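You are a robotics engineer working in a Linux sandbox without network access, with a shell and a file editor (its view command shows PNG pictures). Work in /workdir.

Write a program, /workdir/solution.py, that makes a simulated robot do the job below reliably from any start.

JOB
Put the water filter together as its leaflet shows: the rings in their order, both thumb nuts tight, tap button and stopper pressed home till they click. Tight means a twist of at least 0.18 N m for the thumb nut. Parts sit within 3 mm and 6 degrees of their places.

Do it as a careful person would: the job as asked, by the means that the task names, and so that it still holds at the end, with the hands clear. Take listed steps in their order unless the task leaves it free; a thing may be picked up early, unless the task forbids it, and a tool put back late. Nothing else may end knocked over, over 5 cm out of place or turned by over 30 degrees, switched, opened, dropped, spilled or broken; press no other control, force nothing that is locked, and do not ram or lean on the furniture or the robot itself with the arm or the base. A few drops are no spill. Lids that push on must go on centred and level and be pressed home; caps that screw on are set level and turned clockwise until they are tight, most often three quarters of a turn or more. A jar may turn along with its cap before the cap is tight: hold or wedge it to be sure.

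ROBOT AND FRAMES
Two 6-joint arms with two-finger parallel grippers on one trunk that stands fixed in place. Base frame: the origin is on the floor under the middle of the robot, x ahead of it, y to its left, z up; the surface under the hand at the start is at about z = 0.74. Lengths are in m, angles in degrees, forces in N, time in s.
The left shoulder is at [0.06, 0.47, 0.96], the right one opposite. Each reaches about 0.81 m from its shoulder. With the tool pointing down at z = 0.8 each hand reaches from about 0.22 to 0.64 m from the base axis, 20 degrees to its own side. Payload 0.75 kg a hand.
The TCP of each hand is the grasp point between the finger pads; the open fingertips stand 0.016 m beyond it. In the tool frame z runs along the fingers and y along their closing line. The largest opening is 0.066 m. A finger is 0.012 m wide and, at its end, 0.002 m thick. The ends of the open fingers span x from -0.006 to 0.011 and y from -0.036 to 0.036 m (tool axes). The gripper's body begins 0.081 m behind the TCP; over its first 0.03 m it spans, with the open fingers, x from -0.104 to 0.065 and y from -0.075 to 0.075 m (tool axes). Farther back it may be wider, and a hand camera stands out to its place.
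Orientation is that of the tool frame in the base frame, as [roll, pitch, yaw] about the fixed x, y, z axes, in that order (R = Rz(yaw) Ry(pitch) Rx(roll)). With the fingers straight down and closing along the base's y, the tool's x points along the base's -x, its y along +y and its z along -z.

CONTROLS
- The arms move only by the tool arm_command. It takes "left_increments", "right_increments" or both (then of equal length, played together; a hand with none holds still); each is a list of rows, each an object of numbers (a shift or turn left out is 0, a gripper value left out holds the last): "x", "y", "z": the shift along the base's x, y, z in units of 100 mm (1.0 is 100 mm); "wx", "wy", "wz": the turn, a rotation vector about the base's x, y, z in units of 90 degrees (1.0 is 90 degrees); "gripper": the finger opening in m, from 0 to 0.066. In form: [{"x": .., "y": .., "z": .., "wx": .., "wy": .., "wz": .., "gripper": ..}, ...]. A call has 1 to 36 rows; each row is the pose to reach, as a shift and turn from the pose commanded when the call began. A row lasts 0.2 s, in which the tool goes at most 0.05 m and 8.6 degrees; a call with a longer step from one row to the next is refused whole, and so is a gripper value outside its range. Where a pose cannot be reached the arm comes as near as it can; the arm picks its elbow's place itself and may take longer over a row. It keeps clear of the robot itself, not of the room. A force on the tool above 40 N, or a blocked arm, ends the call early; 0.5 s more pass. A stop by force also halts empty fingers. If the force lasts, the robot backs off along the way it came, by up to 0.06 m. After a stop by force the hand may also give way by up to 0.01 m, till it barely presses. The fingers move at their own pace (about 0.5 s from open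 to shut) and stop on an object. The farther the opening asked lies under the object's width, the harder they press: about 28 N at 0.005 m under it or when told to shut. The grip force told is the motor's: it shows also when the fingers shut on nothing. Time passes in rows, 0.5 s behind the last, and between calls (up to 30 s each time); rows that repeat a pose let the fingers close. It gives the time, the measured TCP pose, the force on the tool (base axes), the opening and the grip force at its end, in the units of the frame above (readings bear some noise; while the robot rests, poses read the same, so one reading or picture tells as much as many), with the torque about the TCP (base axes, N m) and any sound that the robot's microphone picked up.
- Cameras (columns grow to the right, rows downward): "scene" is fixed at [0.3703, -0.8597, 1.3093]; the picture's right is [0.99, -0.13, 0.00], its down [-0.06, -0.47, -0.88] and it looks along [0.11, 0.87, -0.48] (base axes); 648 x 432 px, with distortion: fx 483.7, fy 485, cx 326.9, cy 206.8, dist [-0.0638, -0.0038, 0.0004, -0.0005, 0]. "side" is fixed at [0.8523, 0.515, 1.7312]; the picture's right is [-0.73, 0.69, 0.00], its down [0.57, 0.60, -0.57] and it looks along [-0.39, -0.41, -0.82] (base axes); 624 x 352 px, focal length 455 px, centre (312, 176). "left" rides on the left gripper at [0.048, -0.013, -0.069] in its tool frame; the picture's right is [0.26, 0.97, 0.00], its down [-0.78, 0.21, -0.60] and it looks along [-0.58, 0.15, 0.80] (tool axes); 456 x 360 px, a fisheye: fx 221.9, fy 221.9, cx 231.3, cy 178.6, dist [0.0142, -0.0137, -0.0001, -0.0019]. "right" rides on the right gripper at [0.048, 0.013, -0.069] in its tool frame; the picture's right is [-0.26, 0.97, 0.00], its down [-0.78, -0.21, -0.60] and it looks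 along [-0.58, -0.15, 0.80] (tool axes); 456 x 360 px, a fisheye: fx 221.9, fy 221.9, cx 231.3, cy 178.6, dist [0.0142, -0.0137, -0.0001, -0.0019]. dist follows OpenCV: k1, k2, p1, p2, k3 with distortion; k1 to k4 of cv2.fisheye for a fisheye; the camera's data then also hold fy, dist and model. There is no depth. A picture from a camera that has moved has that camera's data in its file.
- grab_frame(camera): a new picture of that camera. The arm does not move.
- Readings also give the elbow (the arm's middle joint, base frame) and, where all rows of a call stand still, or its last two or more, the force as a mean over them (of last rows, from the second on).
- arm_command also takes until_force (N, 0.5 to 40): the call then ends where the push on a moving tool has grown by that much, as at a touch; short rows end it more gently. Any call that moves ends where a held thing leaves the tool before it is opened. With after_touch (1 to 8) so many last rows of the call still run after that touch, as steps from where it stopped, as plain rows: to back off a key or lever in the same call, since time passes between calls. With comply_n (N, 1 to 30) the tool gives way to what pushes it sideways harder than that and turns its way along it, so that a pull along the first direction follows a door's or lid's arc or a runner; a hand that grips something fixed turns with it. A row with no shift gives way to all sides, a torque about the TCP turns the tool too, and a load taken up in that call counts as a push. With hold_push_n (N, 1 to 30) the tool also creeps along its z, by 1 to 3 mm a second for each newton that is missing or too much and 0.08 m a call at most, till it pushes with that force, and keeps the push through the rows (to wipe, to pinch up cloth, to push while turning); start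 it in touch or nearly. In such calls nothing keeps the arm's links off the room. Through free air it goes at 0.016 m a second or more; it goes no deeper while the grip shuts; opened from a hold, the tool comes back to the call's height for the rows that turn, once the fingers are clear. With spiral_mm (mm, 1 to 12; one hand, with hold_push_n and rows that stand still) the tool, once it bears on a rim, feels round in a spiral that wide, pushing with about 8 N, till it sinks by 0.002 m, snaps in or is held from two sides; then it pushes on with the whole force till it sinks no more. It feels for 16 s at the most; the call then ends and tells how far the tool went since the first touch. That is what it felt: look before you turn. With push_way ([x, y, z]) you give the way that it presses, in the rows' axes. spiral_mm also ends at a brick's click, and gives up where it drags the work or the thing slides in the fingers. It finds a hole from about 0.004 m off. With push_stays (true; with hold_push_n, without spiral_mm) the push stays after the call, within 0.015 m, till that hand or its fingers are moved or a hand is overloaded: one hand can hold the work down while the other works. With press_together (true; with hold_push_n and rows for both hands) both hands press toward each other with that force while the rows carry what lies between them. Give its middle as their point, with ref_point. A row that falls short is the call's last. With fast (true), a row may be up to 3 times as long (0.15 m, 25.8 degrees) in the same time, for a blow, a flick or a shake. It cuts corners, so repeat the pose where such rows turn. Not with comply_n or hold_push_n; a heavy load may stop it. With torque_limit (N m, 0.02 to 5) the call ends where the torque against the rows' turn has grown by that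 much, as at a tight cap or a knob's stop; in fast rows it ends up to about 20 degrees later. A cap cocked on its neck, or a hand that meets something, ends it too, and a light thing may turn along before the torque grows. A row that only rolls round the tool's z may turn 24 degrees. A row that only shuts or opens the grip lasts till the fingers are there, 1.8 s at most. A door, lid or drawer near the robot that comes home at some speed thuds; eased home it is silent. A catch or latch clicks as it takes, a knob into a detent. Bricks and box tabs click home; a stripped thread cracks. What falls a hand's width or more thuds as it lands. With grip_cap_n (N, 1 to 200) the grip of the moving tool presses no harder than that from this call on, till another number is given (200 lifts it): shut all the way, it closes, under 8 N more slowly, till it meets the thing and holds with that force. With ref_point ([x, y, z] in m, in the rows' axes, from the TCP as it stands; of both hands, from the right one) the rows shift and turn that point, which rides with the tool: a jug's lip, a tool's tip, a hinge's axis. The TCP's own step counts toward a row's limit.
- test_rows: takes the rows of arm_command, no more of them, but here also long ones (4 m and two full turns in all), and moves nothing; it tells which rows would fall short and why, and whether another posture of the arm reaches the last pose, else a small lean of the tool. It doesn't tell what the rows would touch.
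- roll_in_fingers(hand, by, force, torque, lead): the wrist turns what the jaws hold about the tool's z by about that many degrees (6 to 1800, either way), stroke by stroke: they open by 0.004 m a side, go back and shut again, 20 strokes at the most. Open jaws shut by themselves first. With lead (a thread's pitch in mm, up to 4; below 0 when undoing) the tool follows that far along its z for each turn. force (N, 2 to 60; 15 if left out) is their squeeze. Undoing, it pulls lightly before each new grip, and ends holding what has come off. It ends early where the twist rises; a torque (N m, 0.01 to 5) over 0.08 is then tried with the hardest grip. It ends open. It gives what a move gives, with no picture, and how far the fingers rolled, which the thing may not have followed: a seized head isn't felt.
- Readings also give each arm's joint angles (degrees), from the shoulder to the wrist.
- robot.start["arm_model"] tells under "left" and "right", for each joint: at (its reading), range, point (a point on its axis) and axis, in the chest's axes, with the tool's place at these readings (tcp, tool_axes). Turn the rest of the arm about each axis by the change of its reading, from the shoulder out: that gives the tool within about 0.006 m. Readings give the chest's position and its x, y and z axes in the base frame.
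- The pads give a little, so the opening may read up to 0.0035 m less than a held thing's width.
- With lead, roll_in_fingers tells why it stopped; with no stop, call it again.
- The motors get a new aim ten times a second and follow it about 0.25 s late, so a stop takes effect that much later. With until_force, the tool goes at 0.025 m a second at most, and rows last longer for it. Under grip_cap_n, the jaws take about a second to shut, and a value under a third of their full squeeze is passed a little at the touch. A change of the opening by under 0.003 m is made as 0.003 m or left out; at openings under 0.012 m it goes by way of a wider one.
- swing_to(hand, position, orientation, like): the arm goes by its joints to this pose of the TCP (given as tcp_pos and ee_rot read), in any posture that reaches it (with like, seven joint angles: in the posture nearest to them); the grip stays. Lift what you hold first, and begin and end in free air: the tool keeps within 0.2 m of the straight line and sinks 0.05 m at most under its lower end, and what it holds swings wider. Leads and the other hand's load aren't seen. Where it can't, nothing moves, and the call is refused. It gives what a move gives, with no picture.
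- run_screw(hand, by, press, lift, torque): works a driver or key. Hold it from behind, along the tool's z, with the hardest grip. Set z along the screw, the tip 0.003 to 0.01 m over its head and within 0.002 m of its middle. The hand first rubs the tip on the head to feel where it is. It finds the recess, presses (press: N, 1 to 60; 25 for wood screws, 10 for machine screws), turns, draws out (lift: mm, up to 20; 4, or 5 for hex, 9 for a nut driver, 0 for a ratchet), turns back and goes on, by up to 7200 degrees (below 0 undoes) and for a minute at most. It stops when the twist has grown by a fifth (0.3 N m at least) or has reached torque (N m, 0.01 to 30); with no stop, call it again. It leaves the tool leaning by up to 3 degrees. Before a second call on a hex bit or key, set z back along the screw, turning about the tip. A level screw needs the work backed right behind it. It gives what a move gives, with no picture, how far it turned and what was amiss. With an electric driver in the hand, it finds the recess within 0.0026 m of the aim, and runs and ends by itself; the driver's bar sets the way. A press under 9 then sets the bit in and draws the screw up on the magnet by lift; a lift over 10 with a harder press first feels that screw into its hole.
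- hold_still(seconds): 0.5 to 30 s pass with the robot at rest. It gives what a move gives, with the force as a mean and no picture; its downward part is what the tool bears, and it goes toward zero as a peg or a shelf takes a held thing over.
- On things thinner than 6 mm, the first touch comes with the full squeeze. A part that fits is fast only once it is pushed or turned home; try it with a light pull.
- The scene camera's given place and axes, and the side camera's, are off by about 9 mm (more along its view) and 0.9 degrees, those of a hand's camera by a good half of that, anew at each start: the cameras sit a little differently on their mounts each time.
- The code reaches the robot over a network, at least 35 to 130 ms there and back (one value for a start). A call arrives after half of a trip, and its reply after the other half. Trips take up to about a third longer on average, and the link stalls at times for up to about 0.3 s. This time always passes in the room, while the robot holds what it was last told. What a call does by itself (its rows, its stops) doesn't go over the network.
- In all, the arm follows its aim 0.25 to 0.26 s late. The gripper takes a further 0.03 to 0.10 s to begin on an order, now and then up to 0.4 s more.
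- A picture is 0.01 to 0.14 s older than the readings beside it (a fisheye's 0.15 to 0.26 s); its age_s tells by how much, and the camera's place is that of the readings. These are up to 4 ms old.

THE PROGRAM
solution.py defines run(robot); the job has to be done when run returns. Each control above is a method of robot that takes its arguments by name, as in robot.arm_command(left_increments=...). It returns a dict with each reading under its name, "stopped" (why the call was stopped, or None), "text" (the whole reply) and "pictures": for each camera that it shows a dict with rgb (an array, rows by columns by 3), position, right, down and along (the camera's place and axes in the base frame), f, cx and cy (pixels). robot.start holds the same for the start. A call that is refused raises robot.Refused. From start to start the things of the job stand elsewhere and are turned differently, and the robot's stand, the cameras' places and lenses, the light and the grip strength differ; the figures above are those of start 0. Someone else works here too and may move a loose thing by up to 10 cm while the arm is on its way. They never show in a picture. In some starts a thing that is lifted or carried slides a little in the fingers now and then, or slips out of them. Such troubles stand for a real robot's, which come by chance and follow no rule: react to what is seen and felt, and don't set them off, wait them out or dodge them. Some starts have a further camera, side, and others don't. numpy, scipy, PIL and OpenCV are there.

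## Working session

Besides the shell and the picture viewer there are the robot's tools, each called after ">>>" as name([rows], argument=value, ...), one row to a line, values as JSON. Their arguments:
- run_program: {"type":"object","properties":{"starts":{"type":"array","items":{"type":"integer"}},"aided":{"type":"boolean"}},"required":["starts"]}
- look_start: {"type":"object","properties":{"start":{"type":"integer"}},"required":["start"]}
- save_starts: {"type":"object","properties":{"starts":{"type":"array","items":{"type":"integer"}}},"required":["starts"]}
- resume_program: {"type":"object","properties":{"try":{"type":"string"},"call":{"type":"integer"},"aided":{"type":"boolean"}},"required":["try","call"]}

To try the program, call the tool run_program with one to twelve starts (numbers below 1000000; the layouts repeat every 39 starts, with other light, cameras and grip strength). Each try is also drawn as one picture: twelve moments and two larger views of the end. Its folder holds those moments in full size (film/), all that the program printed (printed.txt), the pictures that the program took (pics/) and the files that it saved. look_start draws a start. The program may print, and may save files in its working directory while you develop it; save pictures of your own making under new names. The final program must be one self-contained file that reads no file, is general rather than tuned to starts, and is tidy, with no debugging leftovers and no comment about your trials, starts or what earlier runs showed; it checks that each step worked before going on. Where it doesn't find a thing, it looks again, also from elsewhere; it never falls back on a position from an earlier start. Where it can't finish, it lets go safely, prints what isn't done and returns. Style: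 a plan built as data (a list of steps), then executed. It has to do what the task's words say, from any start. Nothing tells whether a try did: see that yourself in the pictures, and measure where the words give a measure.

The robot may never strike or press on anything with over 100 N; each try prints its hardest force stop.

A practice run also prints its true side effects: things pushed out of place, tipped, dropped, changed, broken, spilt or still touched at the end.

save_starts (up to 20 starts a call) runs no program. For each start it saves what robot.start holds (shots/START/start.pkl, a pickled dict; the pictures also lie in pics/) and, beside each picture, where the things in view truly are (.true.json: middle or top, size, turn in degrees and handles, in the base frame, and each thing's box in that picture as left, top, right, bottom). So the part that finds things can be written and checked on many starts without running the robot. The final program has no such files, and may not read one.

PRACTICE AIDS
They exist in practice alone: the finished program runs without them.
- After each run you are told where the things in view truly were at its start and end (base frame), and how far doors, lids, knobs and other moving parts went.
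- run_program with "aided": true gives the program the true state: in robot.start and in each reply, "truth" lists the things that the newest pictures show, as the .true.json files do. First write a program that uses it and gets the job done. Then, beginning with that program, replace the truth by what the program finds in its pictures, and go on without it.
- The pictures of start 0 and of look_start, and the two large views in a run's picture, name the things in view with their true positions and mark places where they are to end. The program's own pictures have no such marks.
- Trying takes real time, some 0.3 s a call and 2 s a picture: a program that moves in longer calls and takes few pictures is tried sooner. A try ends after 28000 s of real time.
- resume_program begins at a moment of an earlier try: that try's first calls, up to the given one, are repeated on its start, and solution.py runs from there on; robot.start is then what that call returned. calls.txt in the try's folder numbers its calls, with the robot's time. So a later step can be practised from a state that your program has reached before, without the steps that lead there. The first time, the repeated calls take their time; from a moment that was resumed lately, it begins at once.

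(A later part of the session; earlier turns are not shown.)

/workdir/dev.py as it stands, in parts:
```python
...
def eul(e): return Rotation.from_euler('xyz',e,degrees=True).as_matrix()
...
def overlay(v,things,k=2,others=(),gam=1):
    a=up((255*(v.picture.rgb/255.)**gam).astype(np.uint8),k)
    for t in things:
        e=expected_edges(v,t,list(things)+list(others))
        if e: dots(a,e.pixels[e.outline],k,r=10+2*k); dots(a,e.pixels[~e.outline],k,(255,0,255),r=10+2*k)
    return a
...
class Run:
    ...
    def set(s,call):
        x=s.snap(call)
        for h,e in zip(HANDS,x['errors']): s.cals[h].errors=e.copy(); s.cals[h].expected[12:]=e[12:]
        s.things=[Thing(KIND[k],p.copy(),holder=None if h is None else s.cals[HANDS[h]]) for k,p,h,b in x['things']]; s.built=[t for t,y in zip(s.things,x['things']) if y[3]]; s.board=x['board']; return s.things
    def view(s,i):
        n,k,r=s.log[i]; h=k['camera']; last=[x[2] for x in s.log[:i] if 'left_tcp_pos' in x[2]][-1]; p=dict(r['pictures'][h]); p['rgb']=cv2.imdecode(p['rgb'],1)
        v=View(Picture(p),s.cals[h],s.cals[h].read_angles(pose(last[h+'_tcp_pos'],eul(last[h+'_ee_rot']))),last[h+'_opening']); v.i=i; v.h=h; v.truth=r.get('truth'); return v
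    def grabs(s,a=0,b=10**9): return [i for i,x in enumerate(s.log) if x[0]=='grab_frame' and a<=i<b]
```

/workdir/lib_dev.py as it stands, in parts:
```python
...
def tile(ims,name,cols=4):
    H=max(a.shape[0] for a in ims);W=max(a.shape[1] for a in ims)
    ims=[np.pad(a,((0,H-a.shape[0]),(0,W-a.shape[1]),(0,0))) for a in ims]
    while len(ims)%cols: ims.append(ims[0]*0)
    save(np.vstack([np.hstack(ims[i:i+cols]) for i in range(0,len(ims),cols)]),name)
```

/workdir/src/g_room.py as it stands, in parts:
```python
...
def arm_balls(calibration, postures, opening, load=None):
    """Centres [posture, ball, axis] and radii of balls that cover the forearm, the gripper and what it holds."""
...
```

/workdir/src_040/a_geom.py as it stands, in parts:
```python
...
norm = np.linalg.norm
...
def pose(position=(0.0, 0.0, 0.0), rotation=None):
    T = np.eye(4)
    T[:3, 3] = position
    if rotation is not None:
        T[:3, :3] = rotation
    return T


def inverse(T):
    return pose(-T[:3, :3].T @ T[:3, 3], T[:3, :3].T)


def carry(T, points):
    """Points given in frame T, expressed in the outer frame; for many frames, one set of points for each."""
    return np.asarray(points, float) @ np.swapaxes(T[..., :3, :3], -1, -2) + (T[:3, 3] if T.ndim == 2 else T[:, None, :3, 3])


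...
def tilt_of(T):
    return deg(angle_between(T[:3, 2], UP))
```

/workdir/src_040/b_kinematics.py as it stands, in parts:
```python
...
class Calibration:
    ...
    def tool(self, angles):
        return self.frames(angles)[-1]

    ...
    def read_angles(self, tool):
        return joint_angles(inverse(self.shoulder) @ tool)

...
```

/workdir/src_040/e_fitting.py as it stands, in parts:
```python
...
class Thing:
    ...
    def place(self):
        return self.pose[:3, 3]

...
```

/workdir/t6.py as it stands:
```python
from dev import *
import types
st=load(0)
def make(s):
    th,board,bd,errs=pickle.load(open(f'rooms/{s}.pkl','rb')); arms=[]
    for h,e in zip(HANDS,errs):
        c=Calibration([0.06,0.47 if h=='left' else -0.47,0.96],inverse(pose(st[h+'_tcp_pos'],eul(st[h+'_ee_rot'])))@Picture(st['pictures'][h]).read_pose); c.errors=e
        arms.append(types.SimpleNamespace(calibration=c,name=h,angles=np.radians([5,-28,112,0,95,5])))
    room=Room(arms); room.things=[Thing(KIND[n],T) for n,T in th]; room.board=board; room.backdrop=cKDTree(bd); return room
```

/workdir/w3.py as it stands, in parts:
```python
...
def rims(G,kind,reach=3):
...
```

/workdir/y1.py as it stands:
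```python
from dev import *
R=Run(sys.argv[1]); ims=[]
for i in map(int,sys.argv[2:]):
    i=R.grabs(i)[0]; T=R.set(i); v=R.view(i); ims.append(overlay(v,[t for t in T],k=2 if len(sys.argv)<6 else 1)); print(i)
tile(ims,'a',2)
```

```bash
cd /workdir; cat y2.py; cat x1.py; python y2.py runs/043_start62 left 317; python y2.py runs/043_start50 left 559;  python y2.py runs/043_start61 right 264 302; python x1.py runs/043_start62 305 320 left; python x1.py runs/043_start50 548 562 left; python x1.py runs/043_start61 253 266 right
```

```text
from dev import *
R=Run(sys.argv[1]); h=sys.argv[2]
for i in map(int,sys.argv[3:]):
    T=R.set(i); r=R.log[i][2]; c=R.cals[h]; a=c.read_angles(pose(r[h+'_tcp_pos'],eul(r[h+'_ee_rot']))); tool=c.tool(a); op=r[h+'_opening']
    P,rr=arm_balls(c,a[None],op); print('call',i,'op',op,'F',r[h+'_force'],'M',r[h+'_moment'])
    for t in T:
        if t.holder: continue
        d=t.kind.distance(carry(inverse(t.pose),P[0]))-rr; j=d.argmin()
        if d[j]<0.02:
            print(' ',t.kind.name,round(d[j]*1e3,1),j,(carry(inverse(tool),P[0][j])*1e3).round(),rr[j].round(4))
            Q=carry(inverse(tool)@t.pose,t.kind.rims[:,:3]); top=t.kind.rims[:,2]>t.kind.top-1e-3; Q=Q[top&(norm(t.kind.rims[:,:2],axis=1)>t.kind.radius-0.001)]
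            dd=norm(Q[:,None]-carry(inverse(tool),P[0])[None],axis=2).min(1); print('    rim',(Q[dd<0.016][::2]*1e3).round().astype(int).tolist())
    print('  ground',((P[0][:,2]-rr).min()*1e3).round(1))
from dev import *
R=Run(sys.argv[1]); a,b,h=int(sys.argv[2]),int(sys.argv[3]),sys.argv[4]
for i in range(a,b):
    n,k,r=R.log[i]
    if n!='arm_command' or h+'_increments' not in k: continue
    rows=k[h+'_increments']; l=rows[-1]
    print(i,len(rows),np.array([l.get(x,0)*100 for x in 'xyz']).round(1),np.array([l.get(x,0)*90 for x in('wx','wy','wz')]).round(1),l.get('gripper'),{x:v for x,v in k.items() if 'incre' not in x},'->',np.array(r[h+'_tcp_pos'])*1e3,'F',r[h+'_force'],'M',r[h+'_moment'],round(r[h+'_opening']*1e3,1),(r['stopped'] or '')[:20])
call 317 op 0.0558 F [-1.9, 0.5, 7.0] M [0.37, -0.15, -0.01]
  base 7.9 153 [ 51.  -9. -79.] 0.014
    rim []
  upper tank 6.1 58 [-28.  38. -84.] 0.005
    rim [[-41, 43, -87], [-38, 33, -86]]
  mineral ring 8.0 66 [ -2. -28.  16.] 0.0
    rim [[-5, -19, 11], [-10, -15, 9], [-8, 17, 10], [-2, 19, 11], [4, 20, 13], [10, 18, 14], [15, 15, 15], [13, -17, 14], [7, -20, 13], [1, -20, 12]]
  ground 765.2
call 559 op 0.0558 F [-5.4, 2.4, 6.0] M [0.39, 0.02, 0.01]
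  upper tank 3.9 159 [ -55.    0. -122.] 0.018
    rim []
  ceramic candle 17.4 39 [  6.  55. -42.] 0.0029
    rim []
  sand ring 7.6 66 [ -2. -28.  16.] 0.0
    rim [[4, -21, 12], [-2, -20, 9], [-7, -17, 7], [-8, 15, 6], [-3, 18, 8], [3, 19, 11], [8, 19, 13], [14, 16, 15], [12, -18, 15], [6, -20, 13]]
  ground 763.2
call 264 op 0.0419 F [-1.1, -0.1, 2.7] M [-0.16, 0.07, -0.11]
  base 14.5 140 [ 20. -73. -80.] 0.004
    rim []
  ceramic candle 6.8 156 [ 51.   9. -79.] 0.014
    rim []
  tap button 14.2 68 [  8. -21.  16.] 0.0
    rim []
  ground 783.0
call 302 op 0.0419 F [-7.0, -9.0, 8.2] M [-0.19, 0.43, 0.03]
  base 12.3 133 [-20. -73. -98.] 0.004
    rim []
  ceramic candle 1.1 156 [ 51.   9. -79.] 0.014
    rim []
  tap button 9.7 68 [  8. -21.  16.] 0.0
    rim []
  ground 776.3
305 23 [49.1 18.6 98.3] [-70.7   1.5  95.8] 0.056 {} -> [476.2 217.7 907. ] F [-5.0, 4.7, 1.2] M [0.01, 0.0, -0.11] 55.8 
306 22 [ 9.1  0.2 17.3] [-62.9  12.8 105.1] 0.056 {} -> [484.4 217.1 923.9] F [-8.1, 4.5, -0.9] M [0.03, -0.12, -0.14] 55.8 
307 22 [ -13.5  -15.9 -108.4] [-19.9  30.3  82.5] 0.056 {} -> [473.3 201.7 819.4] F [-2.3, 0.2, 3.3] M [0.12, 0.12, 0.01] 55.8 
309 7 [ -7.6  -1.6 -29.2] [ 0.4  0.6 -1.3] None {} -> [469.4 201.9 791.1] F [1.5, 0.3, 3.8] M [0.08, 0.14, 0.03] 55.8 
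310 1 [1.2 1.9 0. ] [-0.  -0.   0.3] None {} -> [468.8 202.2 790.2] F [-1.8, 1.5, 4.1] M [0.09, 0.09, 0.05] 55.8 
311 2 [0. 0. 0.] [0. 0. 0.] None {'hold_push_n': 3.0, 'push_way': [3.5240917642645174e-06, -1.1450468257556874e-06, -0.9999999999931348]} -> [469.  202.  787.1] F [-1.1, 0.3, 3.0] M [0.12, 0.09, -0.03] 55.8 
312 2 [0. 0. 0.] [0. 0. 0.] None {'hold_push_n': 3.0, 'push_way': [3.5240917642645174e-06, -1.1450468257556874e-06, -0.9999999999931348]} -> [469.2 202.1 783.2] F [-0.2, -0.6, 3.2] M [0.16, 0.1, 0.03] 55.8 
313 2 [-0.3 -0.1  0. ] [-0.   0.1 -0. ] None {'hold_push_n': 3.0, 'push_way': [3.5240917642645174e-06, -1.1450468257556874e-06, -0.9999999999931348]} -> [469.2 201.9 780.7] F [1.4, -1.1, 3.9] M [0.13, 0.12, 0.04] 55.8 
314 2 [-0.4  0.   0. ] [ 0.   0.1 -0. ] None {'hold_push_n': 3.0, 'push_way': [3.5240917642645174e-06, -1.1450468257556874e-06, -0.9999999999931348]} -> [469.5 201.9 779.5] F [-3.5, 2.5, 8.5] M [0.31, -0.27, 0.13] 55.8 
315 2 [-0.6  0.   0. ] [-0.   0.2 -0. ] None {'hold_push_n': 3.0, 'push_way': [3.5240917642645174e-06, -1.1450468257556874e-06, -0.9999999999931348]} -> [469.5 201.9 779.5] F [-1.5, 0.5, 7.7] M [0.39, -0.17, 0.08] 55.8 
316 2 [-0.6  0.   0. ] [ 0.   0.2 -0. ] None {'hold_push_n': 3.0, 'push_way': [3.5240917642645174e-06, -1.1450468257556874e-06, -0.9999999999931348]} -> [469.2 201.5 779.9] F [0.1, -0.5, 6.6] M [0.48, -0.16, 0.06] 55.8 
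317 2 [-0.4  0.4 -0.1] [ 0.1  0.1 -0. ] None {'hold_push_n': 3.0, 'push_way': [3.5240917642645174e-06, -1.1450468257556874e-06, -0.9999999999931348]} -> [469.1 201.5 779.9] F [-1.9, 0.5, 7.0] M [0.37, -0.15, -0.01] 55.8 
318 2 [ 6.2 -2.9  3.8] [-0.9 -1.5  0.2] None {} -> [470.8 199.9 780.2] F [-4.6, 1.9, 6.0] M [0.44, -0.22, 0.19] 55.8 
319 3 [0. 0. 0.] [0. 0. 0.] 0.066 {} -> [470.4 200.  780.4] F [-4.7, 2.1, 0.9] M [0.02, -0.16, -0.02] 65.5 
548 15 [ 22.5   4.  -41. ] [-34.3  25.6  54.9] 0.056 {} -> [573.1 157.6 807.6] F [-15.2, 7.4, 1.5] M [0.06, -0.22, -0.02] 55.8 
550 7 [ -6.6  -3.4 -28.7] [ 0.4  0.5 -1.2] None {} -> [572.4 157.3 784.3] F [2.3, -0.8, 4.1] M [0.11, 0.13, 0.0] 55.8 
551 1 [1.4 2.3 0. ] [ 0.  -0.   0.3] None {} -> [572.2 157.3 783.8] F [0.0, 0.6, 3.9] M [0.09, 0.03, 0.08] 55.8 
552 2 [-0.  -0.9  0.4] [-0.3  0.  -0. ] None {'hold_push_n': 3.0, 'push_way': [7.24517332753031e-07, 7.614984017914226e-08, -0.9999999999997347]} -> [571.6 155.9 780. ] F [0.2, -1.1, 4.4] M [0.18, 0.12, -0.03] 55.8 
553 2 [ 0.4  0.2 -0. ] [ 0.1 -0.1  0. ] None {'hold_push_n': 3.0, 'push_way': [7.24517332753031e-07, 7.614984017914226e-08, -0.9999999999997347]} -> [571.2 154.7 777.1] F [-6.3, 1.2, 4.8] M [0.44, 0.28, 0.0] 55.8 
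554 2 [ 0.6  1.1 -0.4] [ 0.3 -0.2  0.1] None {'hold_push_n': 3.0, 'push_way': [7.24517332753031e-07, 7.614984017914226e-08, -0.9999999999997347]} -> [571.6 154.6 776.6] F [-5.1, 1.6, 7.8] M [0.43, 0.16, 0.13] 55.8 
555 2 [ 0.3  1.2 -0.4] [ 0.4 -0.1  0.1] None {'hold_push_n': 3.0, 'push_way': [7.24517332753031e-07, 7.614984017914226e-08, -0.9999999999997347]} -> [571.8 155.3 776.1] F [-5.8, 1.7, 6.5] M [0.5, 0.24, -0.07] 55.8 
556 2 [ 0.2  0.6 -0.2] [ 0.2 -0.   0. ] None {'hold_push_n': 3.0, 'push_way': [7.24517332753031e-07, 7.614984017914226e-08, -0.9999999999997347]} -> [571.8 155.3 776.1] F [-6.4, 2.0, 7.4] M [0.44, 0.24, -0.03] 55.8 
557 2 [ 0.2  0.6 -0.2] [ 0.2 -0.1  0. ] None {'hold_push_n': 3.0, 'push_way': [7.24517332753031e-07, 7.614984017914226e-08, -0.9999999999997347]} -> [572.  155.7 775.8] F [-8.7, 1.8, 7.1] M [0.51, 0.24, -0.05] 55.8 
558 2 [0. 0. 0.] [0. 0. 0.] None {'hold_push_n': 3.0, 'push_way': [7.24517332753031e-07, 7.614984017914226e-08, -0.9999999999997347]} -> [572.  155.8 775.7] F [-6.2, 1.6, 6.8] M [0.45, 0.14, 0.0] 55.8 
559 2 [0. 0. 0.] [0. 0. 0.] None {'hold_push_n': 3.0, 'push_way': [7.24517332753031e-07, 7.614984017914226e-08, -0.9999999999997347]} -> [572.1 155.8 775.7] F [-5.4, 2.4, 6.0] M [0.39, 0.02, 0.01] 55.8 
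560 2 [ 1.3 -4.8  6.7] [-1.  -1.2 -0.1] None {} -> [573.9 153.8 776.6] F [6.1, -3.7, 4.1] M [0.56, 0.13, 0.21] 55.8 
561 3 [0. 0. 0.] [0. 0. 0.] 0.066 {} -> [574.3 153.4 776.9] F [10.7, -6.0, 3.6] M [0.55, 0.17, 0.19] 65.9 
254 23 [248.9 402.3 140.8] [ 18.6 -58.1  28.8] 0.042 {} -> [ 517.2  -87.4 1213.2] F [-10.7, -10.0, -8.3] M [-0.11, 0.09, 0.08] 41.9 
255 22 [ -17.9  175.8 -389.3] [-14.   13.9  10.8] 0.042 {} -> [501.4  84.1 826.4] F [-1.2, -3.3, 3.5] M [-0.1, 0.13, 0.06] 41.9 
256 3 [ 3.8 -9.   3. ] [-0.4  0.6 -0.9] None {} -> [500.6  75.3 814.9] F [-3.3, -5.3, -2.1] M [0.04, -0.18, 0.06] 41.9 
258 6 [  2.3   1.2 -32.9] [-0.  -0.1  0.1] None {} -> [503.1  77.1 790.8] F [-6.8, -8.0, 3.8] M [-0.16, 0.08, 0.06] 41.9 
259 3 [-3.5  7.1 24.7] [ 1.4 -1.2  0.9] None {} -> [502.   78.7 800.4] F [15.0, 19.7, -5.5] M [-0.08, 0.09, -0.03] 41.9 
260 1 [ 2.5 -2.   0. ] [-0.  -0.  -0.3] None {} -> [501.4  78.8 800.3] F [9.5, 14.5, -5.7] M [-0.06, 0.05, -0.09] 41.9 
261 2 [0.2 0.4 0.4] [ 0.1 -0.1  0. ] None {'hold_push_n': 3.0, 'push_way': [0.03749115502904417, -0.0377510653633114, -0.9985836321302904]} -> [501.7  79.7 801.1] F [4.9, 9.7, -2.7] M [-0.12, 0.1, -0.11] 41.9 
262 2 [-0.  -0.3 -0.2] [-0.1  0.  -0. ] None {'hold_push_n': 3.0, 'push_way': [0.03749115502904417, -0.0377510653633114, -0.9985836321302904]} -> [502.2  80.5 801.6] F [9.1, 12.1, -2.5] M [-0.06, 0.15, -0.06] 41.9 
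263 2 [-0.4 -1.  -0.9] [-0.3  0.2 -0.1] None {'hold_push_n': 3.0, 'push_way': [0.03749115502904417, -0.0377510653633114, -0.9985836321302904]} -> [502.5  79.9 801. ] F [-2.0, -2.5, 1.3] M [0.05, 0.0, 0.09] 41.9 
264 2 [-0.6 -0.5 -0.8] [-0.2  0.2  0. ] None {'hold_push_n': 3.0, 'push_way': [0.03749115502904417, -0.0377510653633114, -0.9985836321302904]} -> [502.9  80.2 801.2] F [-1.1, -0.1, 2.7] M [-0.16, 0.07, -0.11] 41.9 
265 2 [0.9 2.  7.5] [ 1.2 -0.8  0. ] None {} -> [503.3  82.  801.4] F [4.7, 7.5, -0.8] M [-0.17, 0.04, -0.01] 41.9 
```

```bash
cd /workdir; sed -n 1,37p runs/043_start61/out.txt | cut -c1-170; python y2.py runs/043_start61 right 255 256 258 259 298 299 300; python y1.py runs/043_start61 257 293 2>&1 | tail -3
```

```text
survey [1 0s] 
  search [74 186s] base tap button rubber seat mineral ring carbon ring sand ring ceramic candle thumb nut upper tank tank lid filler stopper
prepare [74 186s] 
  draw_base [74 186s] 
    rec 0.8182 carbon ring[599.0, -191.6, 761.2]t0
    =inspect carbon ring[599.0, -191.6, 761.2]t0 from carbon ring[599.6, -191.4, 760.9]t0 true[1.0, -1.4, -0.2]t0 
    fetch [78 200s] carbon ring[599.0, -191.6, 761.2]t0
      =plan_fetch right lean12 c1.2 ->([0.4, -0.17, 0.76], 0)  
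      pick [78 200s] carbon ring[599.0, -191.6, 761.2]t0 right lean12 c1.2 ->([0.4, -0.17, 0.76], 0)
        =close_in 0.0004594 aside[-1.4 -0.4] 
        =see_in_hand  [ 1.7  0.1 13.6] ax[-11.4  -0. ] a0.70 op38.9 
      set_down [90 219s] right
        =lower 0.02072  
    =base_stands  True a0.50 
    =close_in -0.0002903 aside[-0.7 -0.2] 
    find_base_again [112 256s] 
      =measure_base  False [600.4 -59.7] -99.4 a0.20 
      =measure_base  True [584.2 -58. ] -91.3 a0.54 
      =measure_base  True [584.1 -57.9] -91.3 a0.59 
  draw_base [190 450s] 
    =base_stands  True a0.61 
    =close_in -2.03e-05 aside[ 0.2 -0.1] 
    find_base_again [207 481s] 
      =measure_base  True [570.4 -91.4] -98.6 a0.59 
fit [220 520s] fit the tap button 0
  search [220 520s] 
  rec 0.6454 tap button[475.0, 330.7, 760.6]t0
  =inspect tap button[475.0, 330.7, 760.6]t0 from tap button[474.6, 330.3, 760.6]t0  
  =plan_move left lean54 c1.4 ->([0.5, 0.08, 0.77], 90)  cpu14
  pick [226 555s] tap button[475.0, 330.7, 760.6]t0 left lean54 c1.4 ->([0.5, 0.08, 0.77], 90)
    =close_in 0.0006309 aside[ 0.3 -0.2] 
    =see_in_hand  [ 6.6  0.  11.2] ax[-54.7  -0. ] a0.74 op26.3 
  set_down [242 595s] left
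    =lower 0.02142  
  rec 0.6497 tap button[503.6, 85.1, 766.0]t89
  =inspect tap button[503.6, 85.1, 766.0]t89 from tap button[507.8, 79.6, 766.9]t90  
  =plan_move right lean41 c2.6 ->FINAL  
call 255 op 0.0419 F [-1.2, -3.3, 3.5] M [-0.1, 0.13, 0.06]
  base 15.2 140 [ 20. -73. -80.] 0.004
    rim []
  ground 808.0
call 256 op 0.0419 F [-3.3, -5.3, -2.1] M [0.04, -0.18, 0.06]
  base 11.4 141 [ 20. -73. -98.] 0.004
    rim []
  ceramic candle 19.9 156 [ 51.   9. -79.] 0.014
    rim []
  ground 796.3
call 258 op 0.0419 F [-6.8, -8.0, 3.8] M [-0.16, 0.08, 0.06]
  base 12.9 140 [ 20. -73. -80.] 0.004
    rim []
  ceramic candle 3.6 156 [ 51.   9. -79.] 0.014
    rim []
  tap button 6.9 2 [ 8. 21. 16.] 0.0
    rim []
  ground 772.3
call 259 op 0.0419 F [15.0, 19.7, -5.5] M [-0.08, 0.09, -0.03]
  base 14.1 140 [ 20. -73. -80.] 0.004
    rim []
  ceramic candle 6.8 156 [ 51.   9. -79.] 0.014
    rim []
  tap button 13.4 2 [ 8. 21. 16.] 0.0
    rim []
  ground 782.1
call 298 op 0.0419 F [-5.2, -6.8, 7.0] M [-0.17, 0.41, -0.05]
  base 12.2 133 [-20. -73. -98.] 0.004
    rim []
  ceramic candle 1.2 156 [ 51.   9. -79.] 0.014
    rim []
  tap button 9.8 68 [  8. -21.  16.] 0.0
    rim []
  ground 776.6
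call 299 op 0.0419 F [-8.7, -11.6, 7.9] M [-0.14, 0.45, 0.0]
  base 12.3 133 [-20. -73. -98.] 0.004
    rim []
  ceramic candle 1.1 156 [ 51.   9. -79.] 0.014
    rim []
  tap button 9.7 68 [  8. -21.  16.] 0.0
    rim []
  ground 776.4
call 300 op 0.0419 F [-7.7, -11.4, 8.2] M [-0.17, 0.48, 0.02]
  base 12.3 133 [-20. -73. -98.] 0.004
    rim []
  ceramic candle 1.1 156 [ 51.   9. -79.] 0.014
    rim []
  tap button 9.7 68 [  8. -21.  16.] 0.0
    rim []
  ground 776.4
257
309
```

```bash
cd /workdir; cat > z2.py <<'E'
from dev import *
R=Run(sys.argv[1]); h=sys.argv[2]; i=int(sys.argv[3])
T=R.set(i); r=R.log[i][2]; c=R.cals[h]; a=c.read_angles(pose(r[h+'_tcp_pos'],eul(r[h+'_ee_rot']))); tool=c.tool(a); op=r[h+'_opening']
P,rr=arm_balls(c,a[None],op); P=carry(inverse(tool),P[0])
for t in T:
    if t.kind.name==sys.argv[4]:
        print(t.place.round(4), tilt_of(t.pose))
        k=t.kind; top=k.rims[:,2]>k.top-1e-3; Q=carry(inverse(tool)@t.pose,k.rims[top&(norm(k.rims[:,:2],axis=1)>k.radius-0.001),:3])
        dd=(norm(Q[:,None]-P[None],axis=2)-rr).min(1)
        for q,d in zip(Q[dd<0.03],dd[dd<0.03]): print((q*1e3).round().astype(int).tolist(),round(d*1e3,1),end='; ')
print(); print('R',tool[:3,:3].round(2))
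E
python z2.py runs/043_start62 left 315 "upper tank"; python z2.py runs/043_start50 left 557 "upper tank"; grep -n "upper tank\[" runs/043_start62/out.txt runs/043_start50/out.txt | grep inspect
```

```text
[0.5  0.34 0.81] 0.11013045457094013
[-55, 68, -90] 25.7; [-52, 63, -89] 20.8; [-49, 59, -88] 16.5; [-46, 54, -88] 13.3; [-44, 49, -87] 11.8; [-41, 44, -87] 9.7; [-40, 38, -86] 6.6; [-38, 33, -86] 6.3; [-37, 27, -86] 8.8; [-36, 22, -86] 13.1; [-36, 16, -86] 18.1; [-36, 10, -86] 19.6; [-36, 5, -86] 19.0; [-37, -1, -86] 19.1; [-38, -6, -86] 20.1; [-39, -12, -86] 21.9; [-41, -17, -87] 19.3; [-43, -22, -87] 16.4; [-45, -28, -88] 15.2; [-48, -33, -88] 15.8; [-51, -37, -89] 18.2; [-54, -42, -89] 21.9; [-58, -46, -90] 26.4; [-62, -50, -91] 29.6; 
R [[-0.3  -0.95 -0.06]
 [-0.93  0.31 -0.2 ]
 [ 0.21 -0.   -0.98]]
[0.54 0.31 0.81] 0.014439933984845613
[-50, 60, -109] 28.9; [-47, 56, -108] 25.7; [-45, 51, -107] 23.1; [-43, 46, -106] 20.1; [-41, 40, -105] 18.6; [-40, 35, -104] 18.2; [-38, 29, -103] 18.5; [-38, 24, -103] 16.6; [-37, 18, -103] 13.8; [-37, 13, -102] 11.5; [-37, 7, -102] 9.5; [-38, 1, -102] 8.2; [-38, -4, -103] 7.8; [-40, -10, -103] 8.3; [-41, -15, -104] 9.6; [-43, -21, -104] 11.6; [-45, -26, -105] 14.3; [-47, -31, -106] 17.3; [-50, -36, -107] 20.7; [-53, -40, -109] 24.4; [-56, -45, -110] 27.1; [-60, -49, -112] 27.6; [-64, -53, -113] 28.3; [-68, -56, -115] 29.3; 
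R [[ 0.09 -0.99  0.06]
 [-0.91 -0.11 -0.4 ]
 [ 0.41 -0.02 -0.91]]
runs/043_start62/out.txt:283:  =inspect upper tank[502.6, 341.3, 805.0]t0 from upper tank[503.4, 340.8, 805.4]t0 true[-0.6, -1.3, -1.0]t0 
runs/043_start50/out.txt:347:  =inspect upper tank[539.7, 313.6, 805.6]t0 from upper tank[540.7, 314.3, 805.6]t0 true[2.3, 4.4, -1.6]t0 
```

```bash
cd /workdir; cat t9.py par.sh; ls rooms | tr '\n' ' '
```

```text
from t6 import *
old={}
for f in sorted(glob.glob('src_040/*.py')): exec(open(f).read(),old)
for s in sys.argv[1:]:
    room=make(s); out=[]
    oroom=old['Room'](room.arms); oroom.board,oroom.backdrop,oroom.things=room.board,room.backdrop,room.things
    for t in room.things[1:]:
        G,gc=square_grasps(t.kind); G,gc=G[::2],gc[::2]; c=[(rate_grasps(r,G,t.kind,Stop(t.pose,room.around(t)))[1]+gc).min() for r in (oroom,room)]
        if c[1]>c[0]+0.5 or c[1]>5: out.append(f'{t.kind.name[:7]}{t.place[:2].round(2)} {c[0]:.1f}>{c[1]:.1f}')
    base=room.things[0]; room.things=oroom.things=[base]+[Thing(CANDLE,base.pose@pose([0,y,0.1734])) for y in (0.039,-0.039)]
    for y in (0.039,-0.039):
        nut=Thing(NUT,pose(carry(base.pose,[0,y,0.219])))
        for f,r in ((old['plan_stroke'],oroom),(plan_stroke,room)):
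            a,T=f(r,nut); out.append(f'{a.name[0]}{len(T)*4}/{180-tilt_of(T[0]):.0f}')
    print(s,' | '.join(out),flush=True)
#!/bin/bash
# usage: par.sh script.py args...   (splits args over two processes)
export OMP_NUM_THREADS=1 OPENBLAS_NUM_THREADS=1; S=$1; shift; A=(); B=(); i=0
for x in "$@"; do if [ $((i%2)) = 0 ]; then A+=($x); else B+=($x); fi; i=$((i+1)); done
python $S "${A[@]}" > /tmp/o1 2>&1 & python $S "${B[@]}" > /tmp/o2 2>&1; wait; cat /tmp/o1 /tmp/o2
1.pkl 10.pkl 11.pkl 12.pkl 13.pkl 17.pkl 2.pkl 20.pkl 22.pkl 23.pkl 24.pkl 25.pkl 26.pkl 28.pkl 29.pkl 30.pkl 31.pkl 32.pkl 35.pkl 37.pkl 5.pkl 6.pkl 7.pkl 9.pkl 
```

```bash
cd /workdir; grep -n -A42 "fit the upper tank 0" runs/043_start76/out.txt | head -52 | cut -c1-170
```

```text
288:fit [1131 2260s] fit the upper tank 0
289-  search [1131 2260s] 
290-  =inspect upper tank[603.3, 187.9, 804.7]t0 from upper tank[604.1, 187.8, 805.2]t0 true[0.7, -4.9, -0.7]t0 
291-  =plan_move left lean42 c0.7 ->FINAL  
292-  pick [1135 2269s] upper tank[603.3, 187.9, 804.7]t0 left lean42 c0.7 ->FINAL
293-    =close_in -0.001081 aside[0.  0.1] 
294-    =see_in_hand  [ 34.6 -80.7  40.9] ax[-41.1  -4. ] a0.51 op3.7 
295-  =see_in_hand  [ 35.1 -80.6  41.1] ax[-41.1  -4.3] a0.48 op3.7 
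296-  =base_stands  True a0.57 
297:  line_up [1152 2297s] left fit the upper tank 0
298-    =close_in -0.001092 aside[0.2 0.6] 
299-    XX see_in_hand Trouble the upper tank does not lie well in the fingers
300-recover [1163 2308s] 
301-  set_down [1165 2311s] left
302-    =lower 0.01809  
303-find_base_again [1173 2331s] 
304-  =measure_base  True [ 391.6 -123.5] -179.9 a0.47 
305:fit [1188 2379s] fit the upper tank 0
306-  search [1188 2379s] 
307-  =inspect upper tank[395.1, 188.8, 805.8]t0 from upper tank[395.2, 188.8, 805.4]t1 true[0.9, -1.8, -1.8]t0 
308-  =plan_move right lean36 c1.3 ->FINAL  
309-  pick [1195 2398s] upper tank[395.1, 188.8, 805.8]t0 right lean36 c1.3 ->FINAL
310-    =close_in 0.0003235 aside[-0.8 -1.1] 
311-    =see_in_hand  [ 27.4 -82.2  46.8] ax[-36.1  -2.2] a0.50 op3.7 
312-  =see_in_hand  [ 28.2 -82.   47.2] ax[-36.2  -2.6] a0.64 op3.7 
313-  =base_stands  True a0.51 
314:  line_up [1208 2418s] right fit the upper tank 0
315-    =close_in 0.0002225 aside[-0.4  0.8] 
316-    =see_in_hand  [ 28.4 -81.8  47.6] ax[-36.2  -2.9] a0.58 op3.7 
317-    =close_in 7.343e-05 aside[-0.4  1.1] 
318-    =see_in_hand  [ 28.6 -81.7  47.6] ax[-36.2  -3. ] a0.57 op3.7 
319-    =close_in -0.0002929 aside[-1.4 -0. ] 
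320-    =see_in_hand  [ 28.7 -81.6  47.8] ax[-36.2  -3.1] a0.55 op4.1 
321-    =close_in 0.0002988 aside[ 1. -0.] 
322-    =see_in_hand  [ 28.8 -81.6  48. ] ax[-36.2  -3.2] a0.53 op4.1 
323-  =lower 0.0007894  
324-  =check  1 miss[ 0.2 -0.2  0. ] a0.55 true[-3.7, -1.3, -0.8]t0 
325-fit [1258 2477s] fit the tank lid 0
326-  search [1258 2477s] 
327-  =inspect tank lid[506.4, -391.3, 767.8]t0 from tank lid[505.4, -390.5, 769.7]t0 true[-7.4, -2.7, 1.2]t0 
328-  =plan_move right lean6 c0.3 ->FINAL  
329-  pick [1263 2491s] tank lid[506.4, -391.3, 767.8]t0 right lean6 c0.3 ->FINAL
330-    =close_in 0.000798 aside[-1.6 -0.3] 
331-    =see_in_hand  [ 1.9  0.  16.1] ax[-5.8  0. ] a0.63 op36.0 
332-  =see_in_hand  [ 2.1 -0.  16. ] ax[-5.8  0. ] a0.62 op36.0 
333-  =base_stands  False a0.00 
334-  find_base_again [1278 2515s] 
335-    =measure_base  True [ 391.5 -123.5] -179.8 a0.48 
336-  line_up [1290 2551s] right fit the tank lid 0
337-    =close_in 0.0003135 aside[ 0.2 -0.1] 
338-    =see_in_hand  [ 2.1  0.  15.9] ax[-5.8  0. ] a0.64 op36.0 
339-  =lower 0.0004094  
```

```bash
cd /workdir; cat y1.py; python y1.py runs/043_start76 1151 1162
```

```text
from dev import *
R=Run(sys.argv[1]); ims=[]
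for i in map(int,sys.argv[2:]):
    i=R.grabs(i)[0]; T=R.set(i); v=R.view(i); ims.append(overlay(v,[t for t in T],k=2 if len(sys.argv)<6 else 1)); print(i)
tile(ims,'a',2)
1151
1162
```

View /workdir/v/a.png

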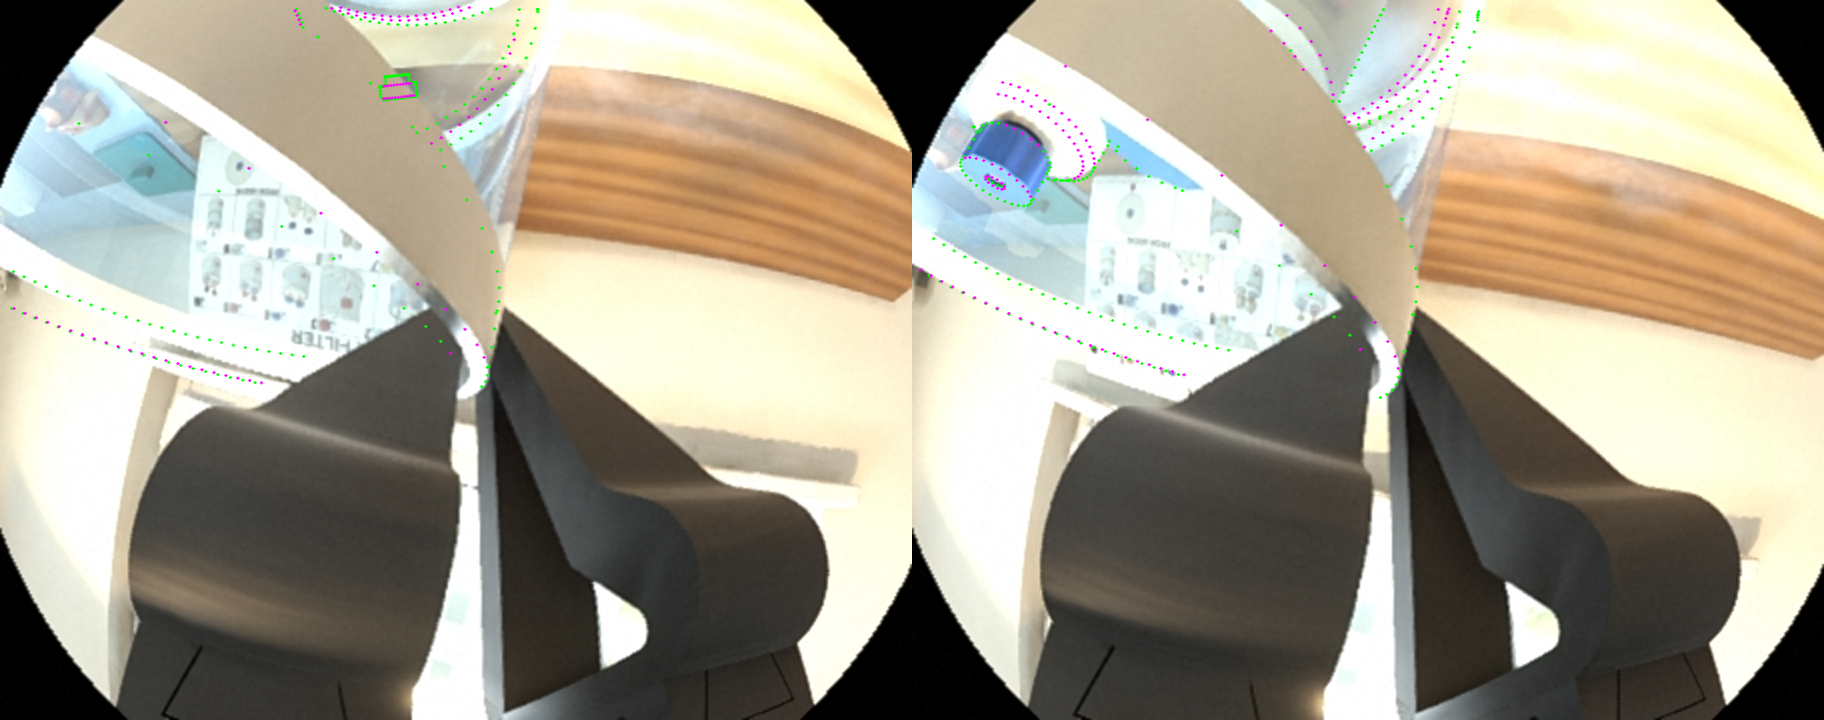

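```bash
cd /workdir; for d in runs/040_start* runs/043_start*; do echo -n "${d#runs/} "; awk '/fit the upper tank 0/{f=1} /fit the tank lid 0/{f=0} f' $d/out.txt | grep -E "^  pick|see_in_hand|lower|check" | sed -E 's/.*(left|right) lean([0-9]+) c([0-9.]+).*/\1 L\2 c\3/; s/.*see_in_hand.*ax\[(.*)\] a([0-9.]+).*/\2/; s/.*lower ([-0-9.e]+).*/lo\1/; s/.*check.*miss(\[.*\]) a.*true.*/\1/' | tr '\n' ' ' | cut -c1-200; echo; done
```

```text
040_start12 left L24 c0.3 0.76 0.67 0.52 0.48 lo0.001509 [0.6 0.  0. ] 

040_start13 left L24 c0.2 0.59 0.67 0.45 lo0.0007829 [0.7 0.2 0. ] 

040_start2 left L30 c0.5 0.71 0.64 0.32 0.31 lo-0.0007243 [0.2 0.  0. ] 

040_start24 left L30 c0.6 0.63 0.72 0.50 lo0.0005975 [-1.  -0.1  0. ] 

040_start26 left L36 c0.5 0.67 0.70 0.52 0.56 0.54 lo0.0008529 [ 0.4 -0.4  0. ] 

040_start28 left L48 c1.4 0.51 0.39 0.35 0.41 lo0.003465 [-0.3 -0.2  0. ] 

040_start29 left L36 c0.6 0.67 0.60 0.63 lo0.0005586 [0.5 0.2 0. ] 

040_start3 left L30 c0.4 0.68 0.66 0.40 lo0.0002715 [0.6 0.6 0. ] 

040_start5 left L26 c0.9 0.66 lo0.0213 right L42 c1.7 0.64 0.64 0.59 lo-0.0001181 [-0.1 -0.9  0. ] 

040_start6 right L30 c0.8 0.60 0.74 0.54 lo0.0003064 [ 0.1 -0.3  0. ] 

040_start7 left L48 c1.4 0.58 0.41 0.56 0.58 lo0.0006877 [0.5 0.2 0. ] 

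040_start9 left L36 c0.5 0.59 0.68 0.44 lo0.0005835 [ 0.8 -0.5  0. ] 

043_start40 left L42 c0.7 0.50 0.59 0.59 lo0.0009807 [0.2 0.  0. ] 

043_start43 left L35 c0.8 0.52 0.48 0.59 lo0.0008594 [0.4 0.7 0. ] 

043_start47 left L7 c0.1 0.59 lo0.02032 right L30 c1.0 0.51 0.68 0.40 0.43 0.38 lo-0.0004554 [ 0.2 -0.5  0. ] 

043_start49 
043_start50 left L36 c0.5 0.73 0.52 0.34 0.31 lo0.00142 [ 0.3 -0.6  0. ] 

043_start56 left L30 c0.4 0.67 0.64 0.32 lo0.0006945 [-0.2  0.2  0. ] 

043_start61 left L6 c0.2 0.65 lo0.02229 right L36 c1.1 0.63 0.63 0.52 lo0.0004803 [0.5 0.5 0. ] 

043_start62 left L18 c0.2 0.64 0.60 0.46 0.43 lo0.001208 [-0.1 -0.3  0. ] 

043_start64 left L42 c0.8 0.65 0.59 0.33 0.33 lo0.001723 [ 0.1 -0.6  0. ] 

043_start69 left L42 c0.7 0.61 0.68 0.57 0.52 0.42 0.54 lo0.000252 [-0.3  0.   0. ] 

043_start74 
043_start76 left L42 c0.7 0.51 0.48     XX see_in_hand Trouble the upper tank does not lie well in the fingers lo0.01809 right L36 c1.3 0.50 0.64 0.58 0.57 0.55 0.53 lo0.0007894 [ 0.2 -0.2  0. ] 
```

```bash
cd /workdir; grep -A16 "fit the upper tank 0" runs/043_start56/out.txt | grep -E "line_up|lower" | head -3;  grep -A16 "fit the upper tank 0" runs/043_start64/out.txt | grep -E "line_up|lower" | head -3; a=$(grep -E "line_up.*upper tank" runs/043_start56/out.txt | sed -E 's/.*\[([0-9]+) .*/\1/'); b=$(grep -E "line_up.*upper tank" runs/043_start64/out.txt | sed -E 's/.*\[([0-9]+) .*/\1/'); cat > z3.py <<'E'
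from dev import *
ims=[]
for d,i in zip(sys.argv[1::2],map(int,sys.argv[2::2])):
    R=Run(d); i=R.grabs(i)[0]; T=R.set(i+1); v=R.view(i); ims.append(overlay(v,[t for t in T],k=2))
tile(ims,'a',2)
E
python z3.py runs/043_start56 $a runs/043_start64 $b
```

```text
  line_up [1145 2329s] left fit the upper tank 0
  =lower 0.0006945  
  line_up [1201 2451s] right fit the tank lid 0
  line_up [1081 2117s] left fit the upper tank 0
  =lower 0.001723  
```

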